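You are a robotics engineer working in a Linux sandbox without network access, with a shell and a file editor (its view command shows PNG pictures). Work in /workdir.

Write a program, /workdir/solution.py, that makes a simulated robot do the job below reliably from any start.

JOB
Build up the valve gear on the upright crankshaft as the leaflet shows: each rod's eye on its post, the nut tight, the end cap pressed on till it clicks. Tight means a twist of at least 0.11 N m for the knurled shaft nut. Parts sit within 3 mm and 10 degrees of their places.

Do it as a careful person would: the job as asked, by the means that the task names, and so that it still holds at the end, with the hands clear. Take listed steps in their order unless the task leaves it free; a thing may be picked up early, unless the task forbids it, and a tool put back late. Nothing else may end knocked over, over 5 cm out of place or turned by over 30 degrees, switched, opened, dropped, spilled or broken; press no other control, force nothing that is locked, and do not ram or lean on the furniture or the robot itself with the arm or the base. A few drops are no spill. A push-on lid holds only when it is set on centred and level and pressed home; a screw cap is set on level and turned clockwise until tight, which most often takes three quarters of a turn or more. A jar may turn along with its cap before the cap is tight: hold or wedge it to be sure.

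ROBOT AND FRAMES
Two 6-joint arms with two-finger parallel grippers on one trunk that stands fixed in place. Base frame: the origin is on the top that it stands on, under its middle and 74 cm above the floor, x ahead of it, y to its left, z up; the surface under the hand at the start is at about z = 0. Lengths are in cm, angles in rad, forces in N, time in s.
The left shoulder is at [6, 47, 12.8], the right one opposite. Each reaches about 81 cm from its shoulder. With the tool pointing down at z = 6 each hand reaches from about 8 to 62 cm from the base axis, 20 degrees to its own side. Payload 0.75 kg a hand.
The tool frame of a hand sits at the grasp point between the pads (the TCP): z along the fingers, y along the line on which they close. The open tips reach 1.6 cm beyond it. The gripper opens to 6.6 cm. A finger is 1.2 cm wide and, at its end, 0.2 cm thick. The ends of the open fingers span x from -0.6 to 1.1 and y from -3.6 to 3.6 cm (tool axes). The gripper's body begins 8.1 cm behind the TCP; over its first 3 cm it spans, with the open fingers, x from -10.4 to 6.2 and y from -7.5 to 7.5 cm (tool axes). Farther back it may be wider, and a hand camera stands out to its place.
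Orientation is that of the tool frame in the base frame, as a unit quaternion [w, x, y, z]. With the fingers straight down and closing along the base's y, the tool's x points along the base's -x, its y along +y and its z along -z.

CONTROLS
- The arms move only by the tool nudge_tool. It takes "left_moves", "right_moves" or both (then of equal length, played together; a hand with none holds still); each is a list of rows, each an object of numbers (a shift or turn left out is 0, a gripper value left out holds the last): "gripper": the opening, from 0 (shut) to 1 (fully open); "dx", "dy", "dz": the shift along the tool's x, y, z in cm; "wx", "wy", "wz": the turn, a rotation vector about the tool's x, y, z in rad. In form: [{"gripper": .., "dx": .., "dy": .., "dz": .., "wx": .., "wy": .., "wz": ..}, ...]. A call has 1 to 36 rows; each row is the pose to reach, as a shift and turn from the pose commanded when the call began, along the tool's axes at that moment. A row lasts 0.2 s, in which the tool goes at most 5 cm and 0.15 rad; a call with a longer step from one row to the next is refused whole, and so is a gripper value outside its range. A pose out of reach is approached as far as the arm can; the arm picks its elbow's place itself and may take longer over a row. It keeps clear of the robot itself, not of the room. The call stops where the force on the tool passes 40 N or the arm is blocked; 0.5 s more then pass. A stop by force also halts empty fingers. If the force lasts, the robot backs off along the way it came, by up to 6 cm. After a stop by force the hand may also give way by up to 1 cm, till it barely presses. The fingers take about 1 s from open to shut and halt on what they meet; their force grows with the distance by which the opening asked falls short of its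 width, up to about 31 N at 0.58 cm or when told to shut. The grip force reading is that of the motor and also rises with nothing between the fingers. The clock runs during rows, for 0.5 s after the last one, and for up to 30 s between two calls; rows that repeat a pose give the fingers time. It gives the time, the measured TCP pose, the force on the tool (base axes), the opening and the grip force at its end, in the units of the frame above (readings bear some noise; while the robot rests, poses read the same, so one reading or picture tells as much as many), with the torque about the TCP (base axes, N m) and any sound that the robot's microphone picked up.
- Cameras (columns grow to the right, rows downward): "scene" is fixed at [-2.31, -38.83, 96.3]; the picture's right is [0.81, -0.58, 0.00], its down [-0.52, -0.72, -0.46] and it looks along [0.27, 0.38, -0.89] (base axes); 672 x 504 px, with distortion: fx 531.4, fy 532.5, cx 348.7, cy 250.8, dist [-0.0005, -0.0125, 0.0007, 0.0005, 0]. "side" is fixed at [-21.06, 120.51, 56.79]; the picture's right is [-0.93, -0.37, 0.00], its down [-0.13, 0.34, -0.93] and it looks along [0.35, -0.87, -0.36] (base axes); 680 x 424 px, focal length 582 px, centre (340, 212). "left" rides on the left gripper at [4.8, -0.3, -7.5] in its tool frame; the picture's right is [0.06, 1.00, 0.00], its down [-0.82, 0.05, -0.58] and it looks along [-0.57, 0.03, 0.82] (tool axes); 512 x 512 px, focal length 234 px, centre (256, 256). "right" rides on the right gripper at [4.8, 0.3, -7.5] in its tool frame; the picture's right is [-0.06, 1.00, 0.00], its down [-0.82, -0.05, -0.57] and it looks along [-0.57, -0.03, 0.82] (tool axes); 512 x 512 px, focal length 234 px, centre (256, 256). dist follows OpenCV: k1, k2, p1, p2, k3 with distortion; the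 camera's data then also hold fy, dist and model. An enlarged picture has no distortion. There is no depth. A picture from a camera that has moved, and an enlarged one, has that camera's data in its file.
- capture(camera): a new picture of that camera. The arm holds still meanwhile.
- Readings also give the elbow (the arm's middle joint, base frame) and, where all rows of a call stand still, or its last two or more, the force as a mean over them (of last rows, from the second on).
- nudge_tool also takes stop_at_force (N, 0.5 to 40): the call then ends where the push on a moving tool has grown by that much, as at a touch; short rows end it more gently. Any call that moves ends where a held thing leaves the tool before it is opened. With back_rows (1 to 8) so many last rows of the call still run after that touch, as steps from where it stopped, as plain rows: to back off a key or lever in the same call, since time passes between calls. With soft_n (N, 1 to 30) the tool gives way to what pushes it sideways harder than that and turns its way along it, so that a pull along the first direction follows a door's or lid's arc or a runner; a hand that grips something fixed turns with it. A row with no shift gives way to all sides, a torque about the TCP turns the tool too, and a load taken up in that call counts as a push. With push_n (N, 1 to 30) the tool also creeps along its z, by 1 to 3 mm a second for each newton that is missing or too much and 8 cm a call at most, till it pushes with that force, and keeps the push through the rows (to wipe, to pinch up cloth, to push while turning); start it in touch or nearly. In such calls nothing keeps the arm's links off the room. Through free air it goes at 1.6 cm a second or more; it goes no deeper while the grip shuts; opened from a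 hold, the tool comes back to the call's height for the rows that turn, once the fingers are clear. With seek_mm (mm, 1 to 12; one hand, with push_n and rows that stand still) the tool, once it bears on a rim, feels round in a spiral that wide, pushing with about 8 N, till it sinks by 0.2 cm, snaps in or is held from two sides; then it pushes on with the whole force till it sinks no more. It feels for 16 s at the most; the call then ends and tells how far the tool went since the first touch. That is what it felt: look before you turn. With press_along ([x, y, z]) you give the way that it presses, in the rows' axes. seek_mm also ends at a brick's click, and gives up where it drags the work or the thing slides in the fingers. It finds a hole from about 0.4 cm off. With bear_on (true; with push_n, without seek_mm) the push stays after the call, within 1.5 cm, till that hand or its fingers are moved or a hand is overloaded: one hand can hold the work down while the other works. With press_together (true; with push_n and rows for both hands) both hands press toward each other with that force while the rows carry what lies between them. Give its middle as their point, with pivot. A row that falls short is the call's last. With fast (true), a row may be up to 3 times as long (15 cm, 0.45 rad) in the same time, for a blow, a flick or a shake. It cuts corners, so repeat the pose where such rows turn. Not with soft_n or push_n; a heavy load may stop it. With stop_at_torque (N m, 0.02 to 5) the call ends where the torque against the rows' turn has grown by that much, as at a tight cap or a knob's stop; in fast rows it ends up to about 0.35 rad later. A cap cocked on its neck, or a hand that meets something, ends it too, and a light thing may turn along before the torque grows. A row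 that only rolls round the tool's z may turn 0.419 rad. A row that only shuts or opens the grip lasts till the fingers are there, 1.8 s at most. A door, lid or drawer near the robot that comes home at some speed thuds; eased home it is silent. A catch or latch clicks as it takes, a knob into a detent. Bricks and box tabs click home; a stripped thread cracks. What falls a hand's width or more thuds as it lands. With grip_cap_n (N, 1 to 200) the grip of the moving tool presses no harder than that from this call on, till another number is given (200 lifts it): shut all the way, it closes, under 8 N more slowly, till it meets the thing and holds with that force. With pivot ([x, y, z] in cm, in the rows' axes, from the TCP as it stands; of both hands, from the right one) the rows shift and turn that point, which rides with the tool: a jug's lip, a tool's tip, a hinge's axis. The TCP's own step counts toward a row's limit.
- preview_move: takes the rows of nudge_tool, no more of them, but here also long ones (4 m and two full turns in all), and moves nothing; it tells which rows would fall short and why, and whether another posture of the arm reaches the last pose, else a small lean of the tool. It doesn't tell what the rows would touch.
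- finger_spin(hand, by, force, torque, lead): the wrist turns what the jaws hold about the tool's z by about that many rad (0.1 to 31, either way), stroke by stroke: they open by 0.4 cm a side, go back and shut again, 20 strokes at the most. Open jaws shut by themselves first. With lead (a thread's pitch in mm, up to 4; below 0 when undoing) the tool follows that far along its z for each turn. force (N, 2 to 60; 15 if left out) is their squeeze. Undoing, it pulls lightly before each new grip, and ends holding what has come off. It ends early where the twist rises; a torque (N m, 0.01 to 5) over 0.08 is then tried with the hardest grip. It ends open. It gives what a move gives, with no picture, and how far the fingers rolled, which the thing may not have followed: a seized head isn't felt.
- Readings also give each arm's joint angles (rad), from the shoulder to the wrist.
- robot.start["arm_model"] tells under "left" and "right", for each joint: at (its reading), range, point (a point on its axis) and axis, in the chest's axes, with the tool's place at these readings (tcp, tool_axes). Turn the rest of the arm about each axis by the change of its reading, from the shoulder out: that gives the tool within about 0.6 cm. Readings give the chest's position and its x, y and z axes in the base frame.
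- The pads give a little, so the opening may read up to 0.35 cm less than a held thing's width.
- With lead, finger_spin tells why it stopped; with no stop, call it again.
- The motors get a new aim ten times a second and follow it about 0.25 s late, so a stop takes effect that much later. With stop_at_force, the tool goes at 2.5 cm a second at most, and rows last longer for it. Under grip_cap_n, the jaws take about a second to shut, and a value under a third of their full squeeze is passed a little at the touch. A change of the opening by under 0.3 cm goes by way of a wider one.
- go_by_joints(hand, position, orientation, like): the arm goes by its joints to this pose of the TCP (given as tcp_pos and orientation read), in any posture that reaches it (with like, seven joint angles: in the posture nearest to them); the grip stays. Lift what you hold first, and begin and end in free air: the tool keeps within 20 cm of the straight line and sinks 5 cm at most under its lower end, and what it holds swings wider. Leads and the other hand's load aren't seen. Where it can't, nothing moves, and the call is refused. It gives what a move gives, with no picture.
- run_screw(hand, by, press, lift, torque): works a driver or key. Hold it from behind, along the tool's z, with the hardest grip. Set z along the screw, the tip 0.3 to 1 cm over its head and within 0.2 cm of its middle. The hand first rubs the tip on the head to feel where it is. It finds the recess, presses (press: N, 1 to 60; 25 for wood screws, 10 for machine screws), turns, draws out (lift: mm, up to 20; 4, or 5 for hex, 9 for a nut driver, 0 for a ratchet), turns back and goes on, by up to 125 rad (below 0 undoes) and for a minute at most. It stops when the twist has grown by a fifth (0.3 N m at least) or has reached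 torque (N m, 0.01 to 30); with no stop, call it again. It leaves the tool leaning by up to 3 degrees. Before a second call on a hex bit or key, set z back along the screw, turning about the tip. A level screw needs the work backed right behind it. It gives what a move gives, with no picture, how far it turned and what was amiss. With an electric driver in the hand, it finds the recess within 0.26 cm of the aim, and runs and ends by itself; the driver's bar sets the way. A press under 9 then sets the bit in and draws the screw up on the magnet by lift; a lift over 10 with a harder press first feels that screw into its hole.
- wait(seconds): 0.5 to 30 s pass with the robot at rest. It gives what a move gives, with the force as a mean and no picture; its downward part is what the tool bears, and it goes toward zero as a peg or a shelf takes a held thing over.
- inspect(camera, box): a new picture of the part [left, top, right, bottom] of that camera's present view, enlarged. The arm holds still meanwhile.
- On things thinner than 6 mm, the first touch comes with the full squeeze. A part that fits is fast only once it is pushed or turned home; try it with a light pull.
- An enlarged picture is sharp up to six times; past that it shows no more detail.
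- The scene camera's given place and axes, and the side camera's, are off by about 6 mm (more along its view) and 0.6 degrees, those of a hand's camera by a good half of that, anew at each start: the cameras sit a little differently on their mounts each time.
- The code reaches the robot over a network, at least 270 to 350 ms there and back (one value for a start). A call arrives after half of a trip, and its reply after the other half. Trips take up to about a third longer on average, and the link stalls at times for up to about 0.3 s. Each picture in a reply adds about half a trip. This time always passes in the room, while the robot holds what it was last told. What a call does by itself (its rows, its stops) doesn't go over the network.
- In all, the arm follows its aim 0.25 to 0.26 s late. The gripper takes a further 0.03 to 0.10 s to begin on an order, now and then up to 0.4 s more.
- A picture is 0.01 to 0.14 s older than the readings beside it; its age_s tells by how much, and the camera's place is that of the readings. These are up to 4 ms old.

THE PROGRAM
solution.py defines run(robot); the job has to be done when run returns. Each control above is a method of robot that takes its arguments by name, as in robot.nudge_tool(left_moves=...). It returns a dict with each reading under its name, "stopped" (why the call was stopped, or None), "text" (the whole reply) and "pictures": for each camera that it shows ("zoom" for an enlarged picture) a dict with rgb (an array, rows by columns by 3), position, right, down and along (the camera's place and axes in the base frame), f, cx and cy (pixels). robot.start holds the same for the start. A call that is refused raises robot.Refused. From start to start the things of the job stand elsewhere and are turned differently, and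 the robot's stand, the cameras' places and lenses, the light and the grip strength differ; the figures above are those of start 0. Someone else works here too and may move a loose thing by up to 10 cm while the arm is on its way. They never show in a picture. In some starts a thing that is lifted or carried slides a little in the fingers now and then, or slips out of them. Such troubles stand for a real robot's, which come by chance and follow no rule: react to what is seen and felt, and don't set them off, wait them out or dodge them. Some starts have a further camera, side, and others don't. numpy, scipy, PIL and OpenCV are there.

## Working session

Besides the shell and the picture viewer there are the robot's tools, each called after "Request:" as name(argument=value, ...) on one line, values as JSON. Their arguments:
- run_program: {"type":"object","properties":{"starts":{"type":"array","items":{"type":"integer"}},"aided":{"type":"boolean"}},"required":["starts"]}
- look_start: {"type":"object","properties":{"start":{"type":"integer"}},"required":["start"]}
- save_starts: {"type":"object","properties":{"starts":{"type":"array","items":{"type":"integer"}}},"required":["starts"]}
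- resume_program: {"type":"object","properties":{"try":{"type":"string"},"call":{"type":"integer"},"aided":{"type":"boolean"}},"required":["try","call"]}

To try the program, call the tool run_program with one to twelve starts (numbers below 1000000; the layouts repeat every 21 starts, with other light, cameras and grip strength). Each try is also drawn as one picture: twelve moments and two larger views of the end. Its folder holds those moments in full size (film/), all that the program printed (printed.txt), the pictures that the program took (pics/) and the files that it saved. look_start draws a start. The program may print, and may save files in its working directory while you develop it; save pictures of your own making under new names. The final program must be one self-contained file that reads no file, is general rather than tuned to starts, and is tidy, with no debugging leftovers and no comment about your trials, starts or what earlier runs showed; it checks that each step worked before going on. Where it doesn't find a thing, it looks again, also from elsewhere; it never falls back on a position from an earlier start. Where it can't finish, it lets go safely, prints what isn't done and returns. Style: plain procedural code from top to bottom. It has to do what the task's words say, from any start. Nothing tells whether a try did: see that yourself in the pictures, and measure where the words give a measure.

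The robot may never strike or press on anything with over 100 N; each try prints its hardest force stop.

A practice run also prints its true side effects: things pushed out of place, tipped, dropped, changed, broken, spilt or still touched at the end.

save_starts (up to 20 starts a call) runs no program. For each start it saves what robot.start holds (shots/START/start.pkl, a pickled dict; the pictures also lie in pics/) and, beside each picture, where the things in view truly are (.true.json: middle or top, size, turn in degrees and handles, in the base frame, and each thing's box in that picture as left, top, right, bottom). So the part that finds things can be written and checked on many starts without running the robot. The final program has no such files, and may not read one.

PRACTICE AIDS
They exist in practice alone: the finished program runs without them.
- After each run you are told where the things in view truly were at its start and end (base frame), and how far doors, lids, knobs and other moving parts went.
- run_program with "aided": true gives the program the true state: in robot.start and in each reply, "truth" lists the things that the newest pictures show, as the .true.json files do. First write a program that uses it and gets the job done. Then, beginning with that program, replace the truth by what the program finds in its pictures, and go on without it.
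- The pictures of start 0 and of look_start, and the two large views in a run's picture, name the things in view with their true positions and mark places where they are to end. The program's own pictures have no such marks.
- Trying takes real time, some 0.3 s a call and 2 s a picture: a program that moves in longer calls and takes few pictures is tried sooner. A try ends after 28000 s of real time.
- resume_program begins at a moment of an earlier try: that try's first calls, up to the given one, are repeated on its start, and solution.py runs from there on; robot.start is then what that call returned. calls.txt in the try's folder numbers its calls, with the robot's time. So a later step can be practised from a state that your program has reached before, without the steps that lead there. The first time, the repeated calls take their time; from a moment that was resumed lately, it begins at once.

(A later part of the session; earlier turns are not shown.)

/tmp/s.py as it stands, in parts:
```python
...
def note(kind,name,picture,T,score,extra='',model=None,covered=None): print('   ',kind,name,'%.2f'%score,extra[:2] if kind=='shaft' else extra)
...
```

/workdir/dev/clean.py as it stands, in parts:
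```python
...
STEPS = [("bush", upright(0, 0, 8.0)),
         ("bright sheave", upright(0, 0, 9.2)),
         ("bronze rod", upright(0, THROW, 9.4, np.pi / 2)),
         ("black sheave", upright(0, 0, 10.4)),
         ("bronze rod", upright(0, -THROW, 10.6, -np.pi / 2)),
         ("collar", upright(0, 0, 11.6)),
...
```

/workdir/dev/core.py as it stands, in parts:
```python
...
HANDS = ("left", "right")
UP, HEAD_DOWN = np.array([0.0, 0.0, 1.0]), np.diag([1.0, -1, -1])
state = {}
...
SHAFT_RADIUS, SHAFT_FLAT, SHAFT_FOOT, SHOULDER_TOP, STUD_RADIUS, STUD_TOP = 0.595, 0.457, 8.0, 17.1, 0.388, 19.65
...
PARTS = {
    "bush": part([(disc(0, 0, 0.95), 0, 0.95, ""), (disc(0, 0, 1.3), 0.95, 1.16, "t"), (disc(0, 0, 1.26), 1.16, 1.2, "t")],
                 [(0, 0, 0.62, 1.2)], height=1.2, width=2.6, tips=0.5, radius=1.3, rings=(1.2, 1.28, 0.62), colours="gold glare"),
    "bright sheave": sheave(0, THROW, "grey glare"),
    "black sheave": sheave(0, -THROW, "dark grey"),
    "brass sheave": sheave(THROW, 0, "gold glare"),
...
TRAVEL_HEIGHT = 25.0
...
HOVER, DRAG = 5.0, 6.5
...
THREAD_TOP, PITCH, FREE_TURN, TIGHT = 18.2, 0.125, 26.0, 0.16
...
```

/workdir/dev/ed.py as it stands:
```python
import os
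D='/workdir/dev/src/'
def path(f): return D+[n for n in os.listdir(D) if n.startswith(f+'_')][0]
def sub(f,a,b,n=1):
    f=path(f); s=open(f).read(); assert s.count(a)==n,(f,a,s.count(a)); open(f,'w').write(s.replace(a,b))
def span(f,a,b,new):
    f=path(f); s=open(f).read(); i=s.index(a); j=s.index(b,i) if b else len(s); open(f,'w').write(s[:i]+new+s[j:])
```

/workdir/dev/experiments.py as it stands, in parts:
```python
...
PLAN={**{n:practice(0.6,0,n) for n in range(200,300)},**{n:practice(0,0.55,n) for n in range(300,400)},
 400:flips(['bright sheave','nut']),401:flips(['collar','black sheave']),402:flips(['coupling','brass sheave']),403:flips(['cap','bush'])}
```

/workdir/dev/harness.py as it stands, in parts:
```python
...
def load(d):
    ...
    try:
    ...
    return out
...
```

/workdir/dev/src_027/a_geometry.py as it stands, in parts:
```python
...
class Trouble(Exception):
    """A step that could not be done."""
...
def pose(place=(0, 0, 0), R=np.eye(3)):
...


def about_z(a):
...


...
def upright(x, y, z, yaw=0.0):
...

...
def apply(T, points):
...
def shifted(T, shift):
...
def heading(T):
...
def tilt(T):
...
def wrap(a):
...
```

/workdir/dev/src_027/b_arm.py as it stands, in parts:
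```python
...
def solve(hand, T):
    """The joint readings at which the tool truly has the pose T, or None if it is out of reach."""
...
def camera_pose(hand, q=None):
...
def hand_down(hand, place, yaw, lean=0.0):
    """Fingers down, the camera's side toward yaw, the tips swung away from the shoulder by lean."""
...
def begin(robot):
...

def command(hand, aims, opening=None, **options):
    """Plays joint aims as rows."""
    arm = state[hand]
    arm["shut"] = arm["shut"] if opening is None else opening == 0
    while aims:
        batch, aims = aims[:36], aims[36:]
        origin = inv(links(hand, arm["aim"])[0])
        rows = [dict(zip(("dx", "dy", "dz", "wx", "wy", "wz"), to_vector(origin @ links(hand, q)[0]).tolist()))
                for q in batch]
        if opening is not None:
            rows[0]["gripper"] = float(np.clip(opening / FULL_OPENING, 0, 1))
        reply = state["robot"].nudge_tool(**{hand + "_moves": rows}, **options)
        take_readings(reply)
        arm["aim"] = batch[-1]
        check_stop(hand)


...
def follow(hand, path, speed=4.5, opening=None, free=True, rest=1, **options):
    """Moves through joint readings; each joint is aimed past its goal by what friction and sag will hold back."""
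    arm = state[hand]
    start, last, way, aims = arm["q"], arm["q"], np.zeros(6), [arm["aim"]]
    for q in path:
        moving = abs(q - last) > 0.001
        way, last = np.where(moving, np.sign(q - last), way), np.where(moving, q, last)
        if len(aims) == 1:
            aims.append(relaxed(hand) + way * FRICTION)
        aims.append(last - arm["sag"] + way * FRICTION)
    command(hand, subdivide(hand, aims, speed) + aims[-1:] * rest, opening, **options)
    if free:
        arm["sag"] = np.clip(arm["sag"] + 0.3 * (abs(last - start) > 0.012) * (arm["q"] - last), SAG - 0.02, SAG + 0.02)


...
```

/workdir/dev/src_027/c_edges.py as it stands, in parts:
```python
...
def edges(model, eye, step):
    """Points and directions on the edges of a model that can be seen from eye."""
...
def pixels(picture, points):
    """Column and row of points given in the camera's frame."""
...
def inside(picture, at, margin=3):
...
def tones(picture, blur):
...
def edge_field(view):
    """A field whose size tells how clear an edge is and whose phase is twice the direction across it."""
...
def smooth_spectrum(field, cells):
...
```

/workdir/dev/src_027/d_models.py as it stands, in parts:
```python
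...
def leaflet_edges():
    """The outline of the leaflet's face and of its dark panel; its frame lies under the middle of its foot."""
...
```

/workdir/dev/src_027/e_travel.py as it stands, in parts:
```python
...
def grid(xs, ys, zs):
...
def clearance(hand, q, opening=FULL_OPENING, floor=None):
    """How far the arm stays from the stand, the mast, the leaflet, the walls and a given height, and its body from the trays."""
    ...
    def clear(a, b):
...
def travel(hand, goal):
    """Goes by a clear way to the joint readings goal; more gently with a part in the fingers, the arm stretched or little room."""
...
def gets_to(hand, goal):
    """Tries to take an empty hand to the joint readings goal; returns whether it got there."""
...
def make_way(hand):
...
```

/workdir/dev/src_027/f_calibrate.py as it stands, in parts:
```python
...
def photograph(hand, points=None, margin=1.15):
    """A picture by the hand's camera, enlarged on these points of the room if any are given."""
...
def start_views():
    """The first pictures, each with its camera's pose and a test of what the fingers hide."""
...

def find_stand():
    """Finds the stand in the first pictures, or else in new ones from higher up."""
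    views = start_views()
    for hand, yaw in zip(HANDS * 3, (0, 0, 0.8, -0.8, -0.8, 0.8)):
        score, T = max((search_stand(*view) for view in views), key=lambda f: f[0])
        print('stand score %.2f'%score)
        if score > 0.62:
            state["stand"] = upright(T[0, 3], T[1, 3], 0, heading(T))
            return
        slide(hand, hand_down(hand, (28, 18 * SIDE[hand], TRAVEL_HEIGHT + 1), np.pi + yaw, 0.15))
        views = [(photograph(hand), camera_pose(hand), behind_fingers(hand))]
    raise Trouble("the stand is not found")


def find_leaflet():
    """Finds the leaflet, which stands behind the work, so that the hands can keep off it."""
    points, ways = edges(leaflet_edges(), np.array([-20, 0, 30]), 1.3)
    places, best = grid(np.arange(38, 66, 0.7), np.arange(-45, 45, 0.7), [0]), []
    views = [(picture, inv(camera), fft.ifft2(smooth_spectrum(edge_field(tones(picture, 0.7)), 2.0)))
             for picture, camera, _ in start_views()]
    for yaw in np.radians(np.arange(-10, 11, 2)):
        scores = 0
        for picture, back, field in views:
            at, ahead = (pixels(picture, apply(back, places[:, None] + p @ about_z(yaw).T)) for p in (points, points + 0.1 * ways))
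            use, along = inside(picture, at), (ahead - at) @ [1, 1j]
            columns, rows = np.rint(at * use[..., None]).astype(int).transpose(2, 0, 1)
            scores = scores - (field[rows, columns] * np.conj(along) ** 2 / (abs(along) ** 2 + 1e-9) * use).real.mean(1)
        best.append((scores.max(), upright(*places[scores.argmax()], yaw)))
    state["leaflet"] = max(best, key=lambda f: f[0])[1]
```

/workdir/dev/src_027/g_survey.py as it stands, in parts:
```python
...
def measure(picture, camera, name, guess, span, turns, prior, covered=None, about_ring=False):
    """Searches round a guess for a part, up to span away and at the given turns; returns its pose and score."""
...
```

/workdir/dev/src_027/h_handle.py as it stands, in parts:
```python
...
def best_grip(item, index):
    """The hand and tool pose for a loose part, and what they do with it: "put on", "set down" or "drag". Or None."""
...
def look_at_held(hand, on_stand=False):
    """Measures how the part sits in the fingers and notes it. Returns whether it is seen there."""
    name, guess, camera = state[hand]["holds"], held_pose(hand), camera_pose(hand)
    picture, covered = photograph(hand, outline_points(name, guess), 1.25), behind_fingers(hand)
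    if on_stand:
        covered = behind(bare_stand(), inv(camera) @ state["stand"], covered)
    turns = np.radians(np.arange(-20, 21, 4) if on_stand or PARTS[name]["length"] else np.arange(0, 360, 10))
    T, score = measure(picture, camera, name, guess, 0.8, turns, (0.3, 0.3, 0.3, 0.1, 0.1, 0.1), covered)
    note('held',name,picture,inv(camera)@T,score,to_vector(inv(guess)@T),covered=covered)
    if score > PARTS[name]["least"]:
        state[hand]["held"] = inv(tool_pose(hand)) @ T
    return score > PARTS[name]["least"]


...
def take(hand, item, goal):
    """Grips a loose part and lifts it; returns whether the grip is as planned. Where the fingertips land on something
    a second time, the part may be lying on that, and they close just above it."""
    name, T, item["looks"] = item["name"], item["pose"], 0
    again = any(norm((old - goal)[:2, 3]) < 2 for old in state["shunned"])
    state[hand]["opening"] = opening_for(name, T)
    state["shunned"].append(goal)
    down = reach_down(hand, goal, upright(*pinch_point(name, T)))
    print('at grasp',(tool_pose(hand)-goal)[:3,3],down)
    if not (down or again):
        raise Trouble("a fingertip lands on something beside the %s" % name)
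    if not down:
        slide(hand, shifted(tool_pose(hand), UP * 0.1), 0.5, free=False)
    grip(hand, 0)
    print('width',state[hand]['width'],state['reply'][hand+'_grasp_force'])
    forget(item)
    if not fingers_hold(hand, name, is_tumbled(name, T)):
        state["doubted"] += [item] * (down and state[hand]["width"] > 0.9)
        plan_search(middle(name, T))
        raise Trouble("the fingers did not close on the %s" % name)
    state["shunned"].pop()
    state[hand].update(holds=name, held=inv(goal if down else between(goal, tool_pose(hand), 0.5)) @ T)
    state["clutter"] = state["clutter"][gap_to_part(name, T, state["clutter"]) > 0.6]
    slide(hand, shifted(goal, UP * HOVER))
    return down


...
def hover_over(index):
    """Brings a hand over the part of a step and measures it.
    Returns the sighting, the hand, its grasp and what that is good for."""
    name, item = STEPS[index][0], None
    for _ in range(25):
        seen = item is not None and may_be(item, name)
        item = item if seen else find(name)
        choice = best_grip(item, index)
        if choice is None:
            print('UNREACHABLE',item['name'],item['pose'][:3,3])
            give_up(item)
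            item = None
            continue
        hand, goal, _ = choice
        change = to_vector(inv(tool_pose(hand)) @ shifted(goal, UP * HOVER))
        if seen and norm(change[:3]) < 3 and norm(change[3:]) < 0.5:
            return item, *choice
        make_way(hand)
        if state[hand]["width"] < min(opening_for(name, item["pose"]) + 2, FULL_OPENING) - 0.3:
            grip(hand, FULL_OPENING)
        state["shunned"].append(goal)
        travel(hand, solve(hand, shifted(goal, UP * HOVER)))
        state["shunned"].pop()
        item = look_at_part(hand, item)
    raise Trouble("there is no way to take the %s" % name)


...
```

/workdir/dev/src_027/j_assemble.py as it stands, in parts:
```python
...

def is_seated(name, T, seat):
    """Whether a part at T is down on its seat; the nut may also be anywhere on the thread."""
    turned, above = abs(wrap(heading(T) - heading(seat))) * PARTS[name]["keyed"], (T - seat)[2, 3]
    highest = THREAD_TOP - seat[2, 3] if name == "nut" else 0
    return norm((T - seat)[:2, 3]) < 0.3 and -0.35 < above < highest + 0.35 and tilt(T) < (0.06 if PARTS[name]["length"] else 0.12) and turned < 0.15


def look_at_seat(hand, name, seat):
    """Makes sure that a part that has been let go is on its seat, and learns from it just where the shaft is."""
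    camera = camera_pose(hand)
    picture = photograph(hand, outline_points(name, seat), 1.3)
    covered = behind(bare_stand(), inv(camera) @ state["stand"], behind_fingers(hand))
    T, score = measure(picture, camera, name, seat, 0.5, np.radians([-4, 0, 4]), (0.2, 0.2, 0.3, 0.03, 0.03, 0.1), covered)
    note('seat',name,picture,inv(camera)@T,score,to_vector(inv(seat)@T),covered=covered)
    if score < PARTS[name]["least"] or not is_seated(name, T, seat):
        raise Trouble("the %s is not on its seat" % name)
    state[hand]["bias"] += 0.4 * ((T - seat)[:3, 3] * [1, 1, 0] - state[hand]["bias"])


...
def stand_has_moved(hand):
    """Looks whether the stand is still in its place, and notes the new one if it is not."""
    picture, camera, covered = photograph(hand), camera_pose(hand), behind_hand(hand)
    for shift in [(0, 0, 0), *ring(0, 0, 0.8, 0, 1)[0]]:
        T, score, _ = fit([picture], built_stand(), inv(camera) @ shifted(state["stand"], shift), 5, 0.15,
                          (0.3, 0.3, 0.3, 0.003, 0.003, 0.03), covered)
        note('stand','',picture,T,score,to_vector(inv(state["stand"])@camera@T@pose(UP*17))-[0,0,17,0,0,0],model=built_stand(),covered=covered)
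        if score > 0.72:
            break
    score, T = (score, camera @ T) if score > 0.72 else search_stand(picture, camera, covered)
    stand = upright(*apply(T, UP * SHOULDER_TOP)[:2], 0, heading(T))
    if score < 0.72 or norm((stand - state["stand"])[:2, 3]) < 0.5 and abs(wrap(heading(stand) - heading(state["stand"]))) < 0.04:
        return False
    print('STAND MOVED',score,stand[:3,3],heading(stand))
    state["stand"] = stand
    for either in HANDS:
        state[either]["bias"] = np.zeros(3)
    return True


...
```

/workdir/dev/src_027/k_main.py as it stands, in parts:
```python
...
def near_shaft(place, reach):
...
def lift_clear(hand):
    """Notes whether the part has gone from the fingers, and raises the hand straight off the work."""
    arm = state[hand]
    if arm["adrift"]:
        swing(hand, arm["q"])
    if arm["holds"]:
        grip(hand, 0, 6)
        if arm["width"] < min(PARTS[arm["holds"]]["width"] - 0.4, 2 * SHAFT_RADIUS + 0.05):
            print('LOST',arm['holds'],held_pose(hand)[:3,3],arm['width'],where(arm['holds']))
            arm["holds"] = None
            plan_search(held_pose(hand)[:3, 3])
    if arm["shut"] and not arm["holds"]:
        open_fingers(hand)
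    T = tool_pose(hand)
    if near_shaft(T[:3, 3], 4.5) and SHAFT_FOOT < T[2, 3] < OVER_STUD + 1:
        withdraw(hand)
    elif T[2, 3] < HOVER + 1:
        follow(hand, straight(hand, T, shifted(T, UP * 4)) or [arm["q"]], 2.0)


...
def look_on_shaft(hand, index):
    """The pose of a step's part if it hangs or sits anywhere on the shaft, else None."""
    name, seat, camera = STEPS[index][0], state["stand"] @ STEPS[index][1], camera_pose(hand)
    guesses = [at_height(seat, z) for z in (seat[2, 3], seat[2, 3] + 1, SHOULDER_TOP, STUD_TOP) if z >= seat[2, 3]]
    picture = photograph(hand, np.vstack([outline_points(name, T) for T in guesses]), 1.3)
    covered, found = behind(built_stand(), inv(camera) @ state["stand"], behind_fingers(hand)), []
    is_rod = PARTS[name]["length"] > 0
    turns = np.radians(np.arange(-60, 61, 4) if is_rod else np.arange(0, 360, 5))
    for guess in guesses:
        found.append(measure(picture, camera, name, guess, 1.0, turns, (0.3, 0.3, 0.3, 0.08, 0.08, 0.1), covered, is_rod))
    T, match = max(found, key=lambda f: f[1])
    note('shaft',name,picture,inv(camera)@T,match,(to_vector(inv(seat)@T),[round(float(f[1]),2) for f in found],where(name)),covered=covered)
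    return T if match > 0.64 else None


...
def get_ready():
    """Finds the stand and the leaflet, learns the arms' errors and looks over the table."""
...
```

```bash
cd /workdir; python3 - <<'E'
import sys; sys.path.insert(0,'dev')
from ed import *
# held part: several starting heights
sub('h','''    T, score = measure(picture, camera, name, guess, 0.8, turns, (0.3, 0.3, 0.3, 0.1, 0.1, 0.1), covered)
    note('held\'''','''    fits = {sink: measure(picture, camera, name, guess @ pose(-UP * sink), 0.8, turns, (0.3, 0.3, 0.3, 0.1, 0.1, 0.1), covered)
            for sink in (0, 0.3, 0.6)}
    T, score = fits[max(fits, key=lambda sink: fits[sink][1] - 0.1 * sink)]
    note('held\'''')
sub('h','"""Measures how the part sits in the fingers and notes it. Returns whether it is seen there."""','"""Measures how the part sits in the fingers, where it may have slid down, and notes it. Returns whether it is seen there."""')
# a part that is gone from the fingers ends the move
sub('b','''def command(hand, aims''','''def has_lost(hand):
    """Whether the fingers have shut past the part that they held, on nothing or on the shaft."""
    name = state[hand]["holds"]
    return name is not None and state[hand]["width"] < min(PARTS[name]["width"] - 0.4, 2 * SHAFT_RADIUS + 0.05)


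def command(hand, aims''')
sub('b','''aims[-1:] * rest, opening, **options)
''','''aims[-1:] * rest, opening, **options)
    if has_lost(hand):
        raise Trouble("the %s has slipped out of the fingers" % arm["holds"])
''')
sub('k','''        if arm["width"] < min(PARTS[arm["holds"]]["width"] - 0.4, 2 * SHAFT_RADIUS + 0.05):
''','''        if has_lost(hand):
''')
# stand
sub('j','''norm((stand - state["stand"])[:2, 3]) < 0.5 and abs(wrap(heading(stand) - heading(state["stand"]))) < 0.04''','''norm((stand - state["stand"])[:2, 3]) < 0.33 and abs(wrap(heading(stand) - heading(state["stand"]))) < 0.015''')
span('j','def is_seated','def look_at_seat','''def is_seated(name, T, seat):
    """Whether a part at T is down on its seat, a rod with its eye on the post; the nut may also be anywhere on the thread."""
    model, above = PARTS[name], (T - seat)[2, 3]
    aside = max(norm((apply(T, point) - apply(seat, point))[:2]) for point in ((0, 0, 0), (model["length"], 0, 0)))
    turned = abs(wrap(heading(T) - heading(seat))) * model["keyed"]
    highest = THREAD_TOP - seat[2, 3] if name == "nut" else 0
    return aside < 0.48 and -0.35 < above < highest + 0.35 and tilt(T) < (0.06 if model["length"] else 0.12) and turned < 0.15


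''')
sub('k','''    return T if match > 0.64 else None''','''    return T if match > (1.16 * PARTS[name]["least"] if near_shaft(T[:3, 3], 0.5) else 0.64) else None''')
# a sighting that the hand does not get to is given up
sub('h','''        choice = best_grip(item, index)
        if choice is None:''','''        choice = best_grip(item, index) if item.get("approaches", 0) < 3 else None
        if choice is None:''')
sub('h','''        state["shunned"].append(goal)
        travel(hand, solve(hand, shifted(goal, UP * HOVER)))''','''        state["shunned"].append(goal)
        item["approaches"] = item.get("approaches", 0) + 1
        travel(hand, solve(hand, shifted(goal, UP * HOVER)))''')
# leaflet
span('f','def find_leaflet',None,'''LEAFLET_PLACES, LEAFLET_TURNS = grid(np.arange(38, 66, 0.7), np.arange(-45, 45, 0.7), [0]), np.radians(np.arange(-10, 11, 2))


def leaflet_scores(picture, camera):
    """For each turn and place of the leaflet, the share of its edges that a picture has."""
    points, ways = edges(leaflet_edges(), np.array([-20, 0, 30]), 1.3)
    field, scores = fft.ifft2(smooth_spectrum(edge_field(tones(picture, 0.7)), 2.0)), []
    for yaw in LEAFLET_TURNS:
        at, ahead = (pixels(picture, apply(inv(camera), LEAFLET_PLACES[:, None] + p @ about_z(yaw).T))
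                     for p in (points, points + 0.1 * ways))
        use, along = inside(picture, at), (ahead - at) @ [1, 1j]
        columns, rows = np.rint(at * use[..., None]).astype(int).transpose(2, 0, 1)
        scores.append(-(field[rows, columns] * np.conj(along) ** 2 / (abs(along) ** 2 + 1e-9) * use).real.mean(1))
    return np.array(scores)


def place_leaflet(scores):
    """Notes the leaflet's likeliest pose, so that the hands keep off it; returns its lead over all other places."""
    i, j = np.unravel_index(scores.argmax(), scores.shape)
    state["leaflet"] = upright(*LEAFLET_PLACES[j], LEAFLET_TURNS[i])
    print('leaflet',LEAFLET_PLACES[j],np.degrees(LEAFLET_TURNS[i]),scores.max(),scores[:, norm(LEAFLET_PLACES - LEAFLET_PLACES[j], axis=1) > 8].max())
    return scores.max() - scores[:, norm(LEAFLET_PLACES - LEAFLET_PLACES[j], axis=1) > 8].max()


def first_leaflet_scores():
    return sum(leaflet_scores(picture, camera) for picture, camera, _ in start_views())


def find_leaflet():
    """Looks toward the back of the table, from one place after another, until the leaflet behind the work is made out."""
    scores = first_leaflet_scores()
    for hand, y in zip(HANDS[::-1] * 2, (-10, 10, -24, 24)):
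        make_way(hand)
        if gets_to(hand, solve(hand, hand_down(hand, (24, y, TRAVEL_HEIGHT + 3), np.pi, 0.2))):
            scores += leaflet_scores(photograph(hand), camera_pose(hand))
            if place_leaflet(scores) > 0.25:
                return
''')
sub('k','''    find_stand()
    find_leaflet()
''','''    find_stand()
    place_leaflet(first_leaflet_scores())
''')
E
cat dev/experiments.py | head -60; cat dev/build.py; python3 dev/build.py; python3 dev/undef.py
cat > /tmp/q.py <<'E'
import sys; sys.path.insert(0,'/workdir/dev')
from dv import *
for run in ('027_start47','027_start52','027_start53','027_start46'):
    d,_=pickle.load(open(f'/workdir/runs/{run}/state_step0.pkl','rb')); state.clear(); state.update(d)
    for hand, y in zip(HANDS[::-1] * 2, (-10, 10, -24, 24)):
        q=solve(hand, hand_down(hand, (24, y, TRAVEL_HEIGHT + 3), np.pi, 0.2)); print(run,hand,y,q,None if q is None else clearance(hand,q))
E
python3 /tmp/q.py
```

```text
"""Development only: practice set-ups in which the hand lets a part go, so that the recovery can be practised."""
import core, numpy as np, dev_tools
from core import *
def let_fall(hand,q):
    name=state[hand]['holds']
    try: follow(hand,[q],1.0,opening=min(PARTS[name]['width']+0.25,6.6))
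    except Trouble as e: print(e)
    grip(hand,min(PARTS[name]['width']+0.8,6.6),3); grip(hand,0,6)
    print('DROP',name,held_pose(hand)[:3,3],core.where(name))
    raise Trouble('practice drop')
def practice(on_way,at_stud,seed,skip=()):
    def run(robot):
        rng=np.random.default_rng(seed); done=set(skip); bring,edge=core.bring_over_stud,core.pass_edge
        def bring_(hand,index):
            if index not in done and rng.random()<on_way:
                done.add(index); a=tool_pose(hand); t=rng.uniform(0,0.9)
                for _ in range(60):
                    p=a[:3,3]+t*(state['stand'][:3,3]-a[:3,3])+rng.normal(0,2,3); p[2]=rng.uniform(10,23)
                    q=solve(hand,hand_down(hand,p,heading(a),rng.choice([-1,1])*rng.uniform(0.1,0.6)))
                    if q is not None and clearance(hand,q)>3: break
                    t*=0.95
                else: return bring(hand,index)
                state['carrier']=hand,state[hand]['held']; travel(hand,q)
                b=solve(hand,shifted(tool_pose(hand),np.r_[rng.normal(0,1.2,2),1]))
                let_fall(hand,q if b is None else b)
            return bring(hand,index)
        def edge_(hand,seat,z,through,tolerance):
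            index=state['built']
            if index not in done and rng.random()<at_stud:
                done.add(index); a=rng.uniform(0,6.3)
                off=np.r_[np.cos(a),np.sin(a),0]*(rng.uniform(0,0.5) if z>19 else 0.05)
                carry(hand,shifted(at_height(seat,z+rng.uniform(0.4,1.5)),off)@upright(0,0,0,rng.normal(0,0.15) if z>15 else 0))
                let_fall(hand,state[hand]['q'])
            return edge(hand,seat,z,through,tolerance)
        core.bring_over_stud,core.pass_edge=bring_,edge_
        core.run(robot)
    return run
def flips(names):
    def run(robot):
        begin(robot); get_ready()
        for name in names:
            index=[n for n,_ in STEPS].index(name); plan_search()
            try:
                item,hand,goal,direct=hover_over(index)
                item['pose']=item['pose']@pose(2*middle(name,np.eye(4))*[0,1,1],HEAD_DOWN)
                hand,goal,_=best_grip(item,index); make_way(hand); grip(hand,6.6); travel(hand,solve(hand,shifted(goal,UP*HOVER)))
                take(hand,item,goal); set_down(hand,index)
            except (Trouble,robot.Refused) as e: print('TROUBLE',e); state['mishap']=True; free_hands(index)
            state['mishap']=True; print('UPSET',name,core.where(name))
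            for k in range(3):
                try:
                    item,hand,goal,direct=hover_over(index)
                    print('FLIP',k,name,'%.2f'%tilt(item['pose']),core.where(name))
                    if tilt(item['pose'])==0: break
                    take(hand,item,goal); set_down(hand,index)
                except (Trouble,robot.Refused) as e: print('TROUBLE',e); free_hands(index)
            for it in state['loose']: it['stray']=False
        for h in HANDS: park(h)
    return run
PLAN={**{n:practice(0.6,0,n) for n in range(200,300)},**{n:practice(0,0.55,n) for n in range(300,400)},
"""Joins the source pieces into dev/core.py and dev/clean.py; 'clean' or 'dev' as argument also writes solution.py."""
import glob,os,re,sys
d=os.path.dirname(os.path.abspath(__file__))
src=''.join(open(f).read() for f in sorted(glob.glob(d+'/src/*.py'))).rstrip()+'\n'
open(d+'/core.py','w').write(src)
lines=[l for l in src.split('\n') if not re.match(r"\s*(print\('|note\(|note_survey\(|save\()",l)]
clean='\n'.join(lines).replace('.Refused as refusal:','.Refused:')
open(d+'/clean.py','w').write(clean)
if 'clean' in sys.argv: open(d+'/../solution.py','w').write(clean)
if 'dev' in sys.argv: open(d+'/../solution.py','w').write("""import sys; sys.path.insert(0,'/workdir/dev')
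import core, harness, dev_tools
def run(robot): harness.wrap(dev_tools.dispatch,robot)
""")
undefined {'note_survey', 'save', 'note'} unused {'_', 'run'}
027_start47 right -10 [ 1.129  0.064  1.327 -0.053  1.565  1.064] 11.725325602525457
027_start47 left 10 [ 1.147  0.06   1.343 -0.045  1.506  1.117] 7.217167252657964
027_start47 right -24 [ 0.917 -0.333  1.745 -0.053  1.543  0.853] -8.595449640048678
027_start47 left 24 [ 0.936 -0.337  1.762 -0.045  1.484  0.906] 11.404550359951322
027_start52 right -10 [ 1.136  0.061  1.343 -0.063  1.523  1.135] 6.810878518820906
027_start52 left 10 [ 1.123  0.064  1.327 -0.003  1.51   1.16 ] 16.760130072939827
027_start52 right -24 [ 0.924 -0.336  1.762 -0.063  1.501  0.924] -8.595449640048678
027_start52 left 24 [ 0.911 -0.333  1.745 -0.003  1.488  0.949] 11.404550359951322
027_start53 right -10 [ 1.127  0.063  1.34  -0.016  1.489  1.071] 11.725325602525455
027_start53 left 10 [ 1.119  0.056  1.342 -0.029  1.526  1.089] 6.163657689547864
027_start53 right -24 [ 0.916 -0.334  1.759 -0.016  1.468  0.859] -8.595449640048678
027_start53 left 24 [ 0.907 -0.341  1.761 -0.029  1.504  0.877] 11.404550359951322
027_start46 right -10 [1.07  0.042 1.351 0.106 1.569 1.178] 9.29045622692678
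027_start46 left 10 [1.126 0.052 1.346 0.009 1.509 1.137] 9.802556067083426
027_start46 right -24 [ 0.858 -0.355  1.77   0.106  1.547  0.967] -8.595449640048678
027_start46 left 24 [ 0.914 -0.344  1.765  0.009  1.487  0.926] 11.404550359951322
```

```bash
cd /workdir; python3 - <<'E'
import sys; sys.path.insert(0,'dev')
from ed import *
sub('f','''    for hand, y in zip(HANDS[::-1] * 2, (-10, 10, -24, 24)):
        make_way(hand)
        if gets_to(hand, solve(hand, hand_down(hand, (24, y, TRAVEL_HEIGHT + 3), np.pi, 0.2))):
''','''    for hand, (x, y) in zip(HANDS[::-1] * 2, ((24, -10), (24, 10), (36, -26), (36, 26))):
        make_way(hand)
        q = solve(hand, hand_down(hand, (x, y, TRAVEL_HEIGHT + 3), np.pi, 0.2))
        if q is not None and clearance(hand, q) > 2.5 and gets_to(hand, q):
''')
E
python3 dev/build.py dev; sed -i 's/for hand, y in zip(HANDS\[::-1\] \* 2, (-10, 10, -24, 24))/for hand, (x,y) in zip(HANDS[::-1] * 2, ((24, -10), (24, 10), (36, -26), (36, 26)))/; s/(24, y,/(x, y,/' /tmp/q.py; python3 /tmp/q.py | tail -8
python3 - <<'E'
import pickle,numpy as np
L=pickle.load(open('/workdir/dev/leaflets.pkl','rb')); R={}
for k in (0,1): places,r=pickle.load(open(f'/tmp/lf_{k}.pkl','rb')); R.update(r)
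m={}
for n,M in R.items():
    S=M[:,:,0].sum(1).max(0); d=np.linalg.norm(places[:,:2]-L[n%21][:2,3],axis=1); m[n]=round(float(S[d<4].max()-S[d>8].max()),2)
print(sorted(m.items(),key=lambda x:x[1])[:10])
E
tail -3 dev/experiments.py
```

```text
027_start53 right -10 [ 1.127  0.063  1.34  -0.016  1.489  1.071] 11.725325602525455
027_start53 left 10 [ 1.119  0.056  1.342 -0.029  1.526  1.089] 6.163657689547864
027_start53 right -26 [ 0.62  -0.092  1.523 -0.016  1.462  0.563] 2.4484888241141647
027_start53 left 26 [ 0.611 -0.099  1.524 -0.029  1.498  0.581] 17.139035219507676
027_start46 right -10 [1.07  0.042 1.351 0.106 1.569 1.178] 9.29045622692678
027_start46 left 10 [1.126 0.052 1.346 0.009 1.509 1.137] 9.802556067083426
027_start46 right -26 [ 0.562 -0.113  1.533  0.106  1.541  0.671] 2.4484888241141647
027_start46 left 26 [ 0.618 -0.102  1.529  0.009  1.481  0.63 ] 22.445771512231996
[(216, -0.01), (47, 0.03), (109, 0.03), (222, 0.06), (53, 0.07), (223, 0.08), (12, 0.08), (307, 0.09), (220, 0.09), (52, 0.1)]
    return run
PLAN={**{n:practice(0.6,0,n) for n in range(200,300)},**{n:practice(0,0.55,n) for n in range(300,400)},
 400:flips(['bright sheave','nut']),401:flips(['collar','black sheave']),402:flips(['coupling','brass sheave']),403:flips(['cap','bush'])}
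```

```bash
cd /workdir; python3 - <<'E'
import sys; sys.path.insert(0,'dev')
from ed import *
sub('f','(36, -26), (36, 26)','(38, -24), (38, 24)')
E
cp dev/experiments.py dev/experiments_027.py; cat >> dev/experiments.py <<'E'
def leaflet_only(robot):
    begin(robot); core.table_places=lambda *a: []; get_ready()
PLAN.update({n:leaflet_only for n in (47,216,109,222,53,52)})
E
python3 dev/build.py dev
```

```text
(no output)
```

Request:
run_program(starts=[47,216,109,222,52])

```text
start 47: the program ran to its end; ended at 94 s after 31 calls; force stops 0; side effects: none; picture: runs/028_start47/film.png
truly, at the start (base frame, cm): bronze bearing bush middle [42.7, 19.6, 0.6], turned 87.0 degrees; bright eccentric sheave middle [56.3, 20.1, 0.6], turned 88.0 degrees; bronze strap rod middle [27.8, 34.9, 0.9], turned 80.0 degrees; black eccentric sheave middle [18.0, 24.6, 0.6], turned 141.0 degrees; bronze strap rod middle [35.0, 38.7, 0.9], turned -90.0 degrees; flanged steel collar middle [17.2, -21.3, 0.6], turned -116.0 degrees; brass pump sheave middle [46.3, 5.6, 0.6], turned 74.0 degrees; green pump rod middle [42.0, 39.4, 0.9], turned -90.0 degrees; flanged steel collar middle [36.9, -30.6, 0.6], turned -76.0 degrees; solid flywheel middle [44.8, 13.5, 0.7], turned 174.0 degrees; black drive coupling middle [43.4, -19.5, 0.9], turned -11.0 degrees; knurled shaft nut middle [18.8, -35.4, 0.6], turned 1.0 degrees; domed end cap middle [25.4, -21.8, 1.2], turned -160.0 degrees; crankshaft stand middle [30.5, 9.5, 9.8], turned -90.0 degrees; yellow duster middle [56.2, 42.5, 1.9], its own corners [[65.4, 48.7, 1.5], [64.6, 38.0, 0.3], [45.4, 36.5, 0.5], [60.3, 52.5, 1.5]], 30% lying open; shallow red tray middle [35.0, 35.5, 0.7], turned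 -90.0 degrees
truly, at the end (base frame, cm): bronze bearing bush middle [42.7, 19.6, 0.6], turned 87.0 degrees; bright eccentric sheave middle [56.3, 20.1, 0.6], turned 88.0 degrees; bronze strap rod middle [27.8, 34.9, 0.9], turned 80.0 degrees; black eccentric sheave middle [18.0, 24.6, 0.6], turned 141.0 degrees; bronze strap rod middle [35.0, 38.7, 0.9], turned -90.0 degrees; flanged steel collar middle [17.2, -21.3, 0.6], turned -116.0 degrees; brass pump sheave middle [46.3, 5.6, 0.6], turned 74.0 degrees; green pump rod middle [42.0, 39.4, 0.9], turned -90.0 degrees; flanged steel collar middle [36.9, -30.6, 0.6], turned -76.0 degrees; solid flywheel middle [44.8, 13.5, 0.7], turned 174.0 degrees; black drive coupling middle [43.4, -19.5, 0.9], turned -11.0 degrees; knurled shaft nut middle [18.8, -35.4, 0.6], turned 1.0 degrees; domed end cap middle [25.4, -21.8, 1.2], turned -160.0 degrees; shallow red tray middle [35.0, 35.5, 0.7], turned -90.0 degrees; yellow duster middle [56.2, 42.5, 1.9], its own corners [[65.4, 48.7, 1.5], [64.6, 38.0, 0.3], [45.4, 36.5, 0.5], [60.3, 52.5, 1.5]], 30% lying open; shallow grey tray middle [35.0, -16.5, 0.7], turned -90.0 degrees
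wall 113 cpu 18

start 216: the program ran to its end; ended at 72 s after 29 calls; force stops 0; side effects: none; picture: runs/028_start216/film.png
truly, at the start (base frame, cm): bronze bearing bush middle [20.7, 32.9, 0.6], turned -97.0 degrees; bright eccentric sheave middle [30.5, 22.6, 1.0], turned -15.0 degrees; bronze strap rod middle [45.5, 4.6, 0.5], turned -113.0 degrees; black eccentric sheave middle [19.0, 26.6, 0.6], turned 92.0 degrees; bronze strap rod middle [15.3, 14.5, 0.5], turned -101.0 degrees; flanged steel collar middle [32.5, -18.0, 1.0], turned 2.0 degrees; brass pump sheave middle [18.6, 1.1, 0.6], turned -176.0 degrees; green pump rod middle [37.8, 36.7, 0.9], turned -131.0 degrees; flanged steel collar middle [42.5, -39.3, 0.6], turned -104.0 degrees; solid flywheel middle [11.5, -28.2, 0.7], turned 19.0 degrees; black drive coupling middle [28.0, -23.8, 0.9], turned -91.0 degrees; knurled shaft nut middle [40.6, -4.9, 0.6], turned 40.0 degrees; domed end cap middle [38.7, -27.1, 1.2], turned 75.0 degrees; crankshaft stand middle [30.5, 4.5, 9.8], turned -90.0 degrees; shallow grey tray middle [35.0, -21.5, 0.7], turned -90.0 degrees; shallow red tray middle [35.0, 30.5, 0.7], turned -90.0 degrees
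truly, at the end (base frame, cm): bronze bearing bush middle [20.7, 32.9, 0.6], turned -97.0 degrees; bright eccentric sheave middle [30.5, 22.6, 1.0], turned -15.0 degrees; bronze strap rod middle [45.5, 4.6, 0.5], turned -113.0 degrees; black eccentric sheave middle [19.0, 26.6, 0.6], turned 92.0 degrees; bronze strap rod middle [15.3, 14.5, 0.5], turned -101.0 degrees; flanged steel collar middle [32.5, -18.0, 1.0], turned 2.0 degrees; brass pump sheave middle [18.6, 1.1, 0.6], turned -176.0 degrees; green pump rod middle [37.8, 36.7, 0.9], turned -131.0 degrees; flanged steel collar middle [42.5, -39.3, 0.6], turned -104.0 degrees; solid flywheel middle [11.5, -28.2, 0.7], turned 19.0 degrees; black drive coupling middle [28.0, -23.8, 0.9], turned -91.0 degrees; knurled shaft nut middle [40.6, -4.9, 0.6], turned 40.0 degrees; domed end cap middle [38.7, -27.1, 1.2], turned 75.0 degrees; shallow red tray middle [35.0, 30.5, 0.7], turned -90.0 degrees; yellow duster middle [56.2, 37.4, 1.9], its own corners [[65.4, 43.7, 1.5], [64.7, 33.0, 0.3], [45.4, 31.5, 0.6], [60.3, 47.4, 1.5]], 30% lying open; blue sock middle [40.0, 51.9, 0.3], its own corners (two of the hem, then the upper outer ends) [[21.9, 56.3, 0.6], [39.4, 43.5, 0.2], [59.4, 53.4, 0.3], [55.7, 60.0, 0.6]], the middle of its top edge [37.2, 53.1, 0.2], 100% lying open
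wall 97 cpu 17

start 109: the program ran to its end; ended at 100 s after 36 calls; force stops 0; side effects: none; picture: runs/028_start109/film.png
truly, at the start (base frame, cm): bronze bearing bush middle [20.4, 33.0, 0.6], turned -95.0 degrees; bright eccentric sheave middle [18.9, 14.9, 0.6], turned -32.0 degrees; bronze strap rod middle [28.0, 28.7, 0.9], turned -90.0 degrees; black eccentric sheave middle [48.4, 15.9, 0.6], turned 18.0 degrees; bronze strap rod middle [35.0, 28.7, 0.9], turned -90.0 degrees; flanged steel collar middle [31.7, -20.0, 1.0], turned -63.0 degrees; brass pump sheave middle [20.1, -17.6, 0.6], turned -63.0 degrees; green pump rod middle [42.0, 29.4, 0.9], turned -90.0 degrees; flanged steel collar middle [31.9, -28.4, 1.0], turned 26.0 degrees; solid flywheel middle [20.5, -29.6, 0.7], turned 119.0 degrees; black drive coupling middle [43.9, -5.7, 0.5], turned -120.0 degrees; knurled shaft nut middle [42.6, -11.3, 0.6], turned 68.0 degrees; domed end cap middle [13.3, -14.4, 0.8], turned -123.0 degrees; shallow grey tray middle [35.1, -26.5, 0.7], turned -90.0 degrees; shallow red tray middle [35.0, 25.5, 0.7], turned -90.0 degrees; crankshaft stand middle [30.5, -0.5, 9.8], turned -90.0 degrees
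truly, at the end (base frame, cm): bronze bearing bush middle [20.4, 33.0, 0.6], turned -95.0 degrees; bright eccentric sheave middle [18.9, 14.9, 0.6], turned -32.0 degrees; bronze strap rod middle [28.0, 28.7, 0.9], turned -90.0 degrees; black eccentric sheave middle [48.4, 15.9, 0.6], turned 18.0 degrees; bronze strap rod middle [35.0, 28.7, 0.9], turned -90.0 degrees; flanged steel collar middle [31.7, -20.0, 1.0], turned -63.0 degrees; brass pump sheave middle [20.1, -17.6, 0.6], turned -63.0 degrees; green pump rod middle [42.0, 29.4, 0.9], turned -90.0 degrees; flanged steel collar middle [31.9, -28.4, 1.0], turned 26.0 degrees; solid flywheel middle [20.5, -29.6, 0.7], turned 119.0 degrees; black drive coupling middle [43.9, -5.7, 0.5], turned -120.0 degrees; knurled shaft nut middle [42.6, -11.3, 0.6], turned 68.0 degrees; domed end cap middle [13.3, -14.4, 0.8], turned -123.0 degrees; shallow grey tray middle [35.1, -26.5, 0.7], turned -90.0 degrees; crankshaft stand middle [30.5, -0.5, 9.8], turned -90.0 degrees; shallow red tray middle [35.0, 25.5, 0.7], turned -90.0 degrees
wall 113 cpu 21

start 222: the program ran to its end; ended at 87 s after 28 calls; force stops 0; side effects: none; picture: runs/028_start222/film.png
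truly, at the start (base frame, cm): bronze bearing bush middle [40.7, 19.0, 0.6], turned 166.0 degrees; bright eccentric sheave middle [17.1, 23.7, 0.6], turned 32.0 degrees; bronze strap rod middle [28.0, 38.7, 0.9], turned -90.0 degrees; black eccentric sheave middle [38.7, 45.0, 1.1], turned 110.0 degrees; bronze strap rod middle [37.0, 37.2, 0.9], turned -19.0 degrees; flanged steel collar middle [33.6, -13.6, 1.0], turned 63.0 degrees; brass pump sheave middle [42.0, 12.1, 0.6], turned 3.0 degrees; green pump rod middle [54.1, 18.9, 0.5], turned -175.0 degrees; flanged steel collar middle [11.0, -2.2, 0.6], turned -112.0 degrees; solid flywheel middle [42.7, -0.5, 0.7], turned 94.0 degrees; black drive coupling middle [41.3, -26.4, 0.9], turned -117.0 degrees; knurled shaft nut middle [22.2, -23.8, 0.6], turned 22.0 degrees; domed end cap middle [29.4, -18.4, 1.2], turned 11.0 degrees; crankshaft stand middle [30.5, 9.5, 9.8], turned -90.0 degrees; shallow grey tray middle [35.0, -16.5, 0.7], turned -90.0 degrees; valve gear leaflet middle [58.8, -8.4, 13.3], turned -89.0 degrees
truly, at the end (base frame, cm): bronze bearing bush middle [40.7, 19.0, 0.6], turned 166.0 degrees; bright eccentric sheave middle [17.1, 23.7, 0.6], turned 32.0 degrees; bronze strap rod middle [28.0, 38.7, 0.9], turned -90.0 degrees; black eccentric sheave middle [38.7, 45.0, 1.1], turned 110.0 degrees; bronze strap rod middle [37.0, 37.2, 0.9], turned -19.0 degrees; flanged steel collar middle [33.6, -13.6, 1.0], turned 63.0 degrees; brass pump sheave middle [42.0, 12.1, 0.6], turned 3.0 degrees; green pump rod middle [54.1, 18.9, 0.5], turned -175.0 degrees; flanged steel collar middle [11.0, -2.2, 0.6], turned -112.0 degrees; solid flywheel middle [42.7, -0.5, 0.7], turned 94.0 degrees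; black drive coupling middle [41.3, -26.4, 0.9], turned -117.0 degrees; knurled shaft nut middle [22.2, -23.8, 0.6], turned 22.0 degrees; domed end cap middle [29.4, -18.4, 1.2], turned 11.0 degrees; shallow red tray middle [35.0, 35.5, 0.7], turned -90.0 degrees; yellow duster middle [56.2, 42.5, 1.9], its own corners [[65.4, 48.7, 1.5], [64.6, 38.0, 0.3], [45.4, 36.5, 0.6], [60.3, 52.5, 1.5]], 30% lying open; shallow grey tray middle [35.0, -16.5, 0.7], turned -90.0 degrees
wall 107 cpu 18

start 52: the program ran to its end; ended at 102 s after 34 calls; force stops 0; side effects: none; picture: runs/028_start52/film.png
truly, at the start (base frame, cm): bronze bearing bush middle [39.7, 23.6, 1.0], turned -35.0 degrees; bright eccentric sheave middle [42.4, 13.6, 1.1], turned 6.0 degrees; bronze strap rod middle [34.3, 14.9, 0.9], turned 57.0 degrees; black eccentric sheave middle [37.3, 5.8, 1.0], turned -40.0 degrees; bronze strap rod middle [13.0, 5.8, 0.5], turned -68.0 degrees; flanged steel collar middle [39.6, -30.3, 1.0], turned -92.0 degrees; brass pump sheave middle [19.0, -5.6, 0.6], turned -66.0 degrees; green pump rod middle [14.4, 22.0, 0.5], turned 157.0 degrees; flanged steel collar middle [34.2, -30.7, 1.0], turned 91.0 degrees; solid flywheel middle [7.5, -23.6, 0.7], turned -36.0 degrees; black drive coupling middle [44.9, -12.3, 0.5], turned 96.0 degrees; knurled shaft nut middle [41.6, -36.1, 1.0], turned -153.0 degrees; domed end cap middle [20.5, -21.1, 0.8], turned 82.0 degrees; crankshaft stand middle [30.5, -10.5, 9.8], turned -90.0 degrees; shallow red tray middle [35.0, 15.5, 0.7], turned -90.0 degrees; shallow grey tray middle [35.3, -37.5, 0.7], turned -88.0 degrees
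truly, at the end (base frame, cm): bronze bearing bush middle [39.7, 23.6, 1.0], turned -35.0 degrees; bright eccentric sheave middle [42.4, 13.6, 1.1], turned 6.0 degrees; bronze strap rod middle [34.3, 14.9, 0.9], turned 57.0 degrees; black eccentric sheave middle [37.3, 5.8, 1.0], turned -40.0 degrees; bronze strap rod middle [13.0, 5.8, 0.5], turned -68.0 degrees; flanged steel collar middle [39.6, -30.3, 1.0], turned -92.0 degrees; brass pump sheave middle [19.0, -5.6, 0.6], turned -66.0 degrees; green pump rod middle [14.4, 22.0, 0.5], turned 157.0 degrees; flanged steel collar middle [34.2, -30.7, 1.0], turned 91.0 degrees; solid flywheel middle [7.5, -23.6, 0.7], turned -36.0 degrees; black drive coupling middle [44.9, -12.3, 0.5], turned 96.0 degrees; knurled shaft nut middle [41.6, -36.1, 1.0], turned -153.0 degrees; domed end cap middle [20.5, -21.1, 0.8], turned 82.0 degrees; shallow grey tray middle [35.3, -37.5, 0.7], turned -88.0 degrees; valve gear leaflet middle [60.2, -27.8, 13.3], turned -85.0 degrees; shallow red tray middle [35.0, 15.5, 0.7], turned -90.0 degrees
wall 121 cpu 20
```

```bash
cd /workdir; grep -H -E 'leaflet|Trace|stand \[' runs/028_start*/out.txt | cut -c1-200; cp dev/experiments_027.py dev/experiments.py; python3 - <<'E'
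import glob,cv2,numpy as np
ims=[]
for d in sorted(glob.glob('/workdir/runs/028_start*')):
    fs=sorted(glob.glob(d+'/pics/*.png')); ims.append(cv2.resize(cv2.imread(fs[-1]),(400,400)))
cv2.imwrite('/tmp/a.png',np.hstack(ims))
E
```

```text
runs/028_start109/out.txt:[0] leaflet [ 50.6 -18.4   0. ] -2.0 0.33666603182084126 0.3071122963866178
runs/028_start109/out.txt:[33] leaflet [ 52. -17.   0.] 2.0 0.7748857757924272 0.5938325361086042
runs/028_start109/out.txt:[36] leaflet [ 52. -17.   0.] 2.0 1.020632454068338 0.7007558778090303
runs/028_start109/out.txt:[36] stand [28.663 -0.47   0.   ] 0.016547745282872176
runs/028_start216/out.txt:[0] leaflet [54.8 25.   0. ] 0.0 0.4715521562507077 0.4630622699399828
runs/028_start216/out.txt:[29] leaflet [ 52.7 -14.2   0. ] 4.0 0.8708468291381681 0.5906597580536425
runs/028_start216/out.txt:[29] stand [29.051  4.821  0.   ] 0.007172950685420177
runs/028_start222/out.txt:[0] leaflet [47.8 -8.6  0. ] -4.0 0.3975968782683904 0.33554020760394787
runs/028_start222/out.txt:[28] leaflet [49.2 -8.6  0. ] 0.0 0.9099874698126269 0.6241044820412427
runs/028_start222/out.txt:[28] stand [29.561  9.502  0.   ] -0.009504284108973362
runs/028_start47/out.txt:[0] leaflet [ 54.8 -12.8   0. ] 4.0 0.48457174363283706 0.42758640005780485
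runs/028_start47/out.txt:[31] leaflet [ 52.  -11.4   0. ] 6.000000000000001 0.9234190465090442 0.5834244428978811
runs/028_start47/out.txt:[31] stand [28.872  9.672  0.   ] 0.021077008636037276
runs/028_start52/out.txt:[0] leaflet [ 48.5 -27.5   0. ] 6.000000000000001 0.47783795344454605 0.3808790007093349
runs/028_start52/out.txt:[31] leaflet [ 49.9 -28.2   0. ] 4.0 0.8396358765134646 0.6206805415305252
runs/028_start52/out.txt:[34] leaflet [ 49.9 -28.2   0. ] 4.0 1.0242313035410906 0.6938229970416357
runs/028_start52/out.txt:[34] stand [ 28.529 -10.354   0.   ] 0.0022985700136302473
```

View /tmp/a.png

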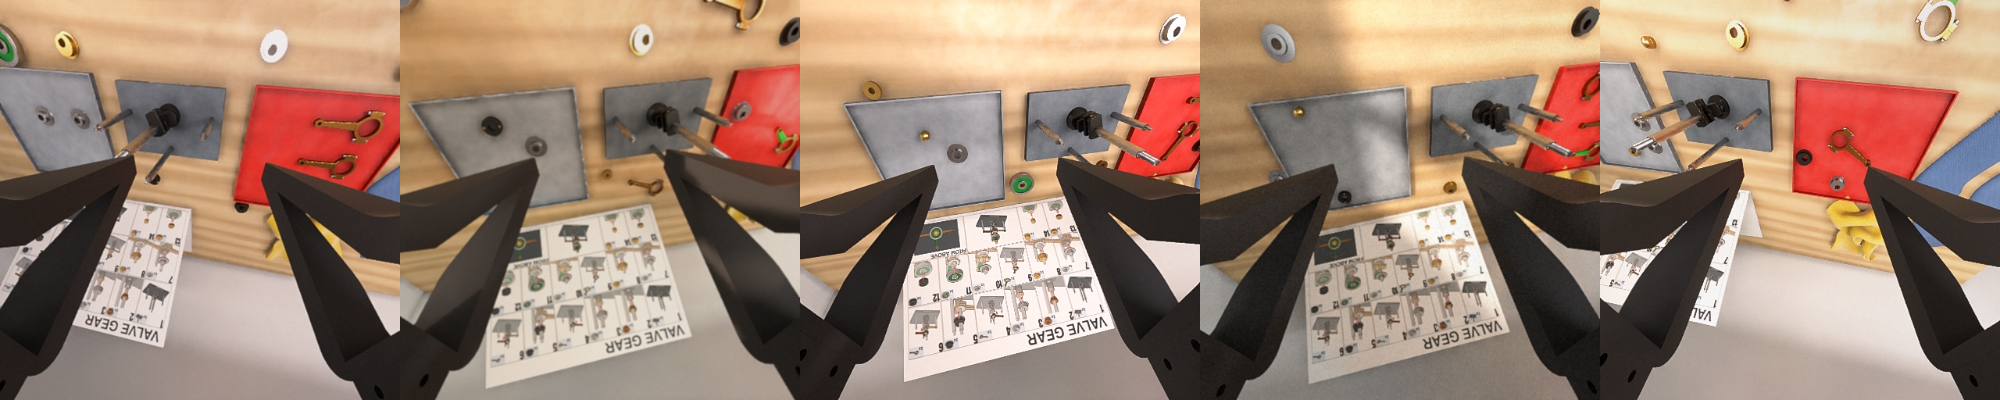

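```bash
cd /workdir; python3 dev/build.py dev; tail -2 dev/experiments.py | cut -c1-100; cp dev/clean.py dev/clean_029.py; cat > /tmp/s.py <<'E'
import sys; sys.path.insert(0,'/workdir/dev')
from dv import *
d,_=pickle.load(open('/workdir/runs/027_start50/state_step2.pkl','rb')); state.clear(); state.update(d)
for n,s in STEPS: print(is_seated(n,state['stand']@s,state['stand']@s),is_seated(n,state['stand']@s@upright(0,0,0,0.1),state['stand']@s),end=' | ')
print(has_lost('left'))
E
python3 /tmp/s.py
```

```text
PLAN={**{n:practice(0.6,0,n) for n in range(200,300)},**{n:practice(0,0.55,n) for n in range(300,400
 400:flips(['bright sheave','nut']),401:flips(['collar','black sheave']),402:flips(['coupling','bras
True True | True True | True False | True True | True False | True True | True True | True False | True True | True True | True True | True True | True True | False
```

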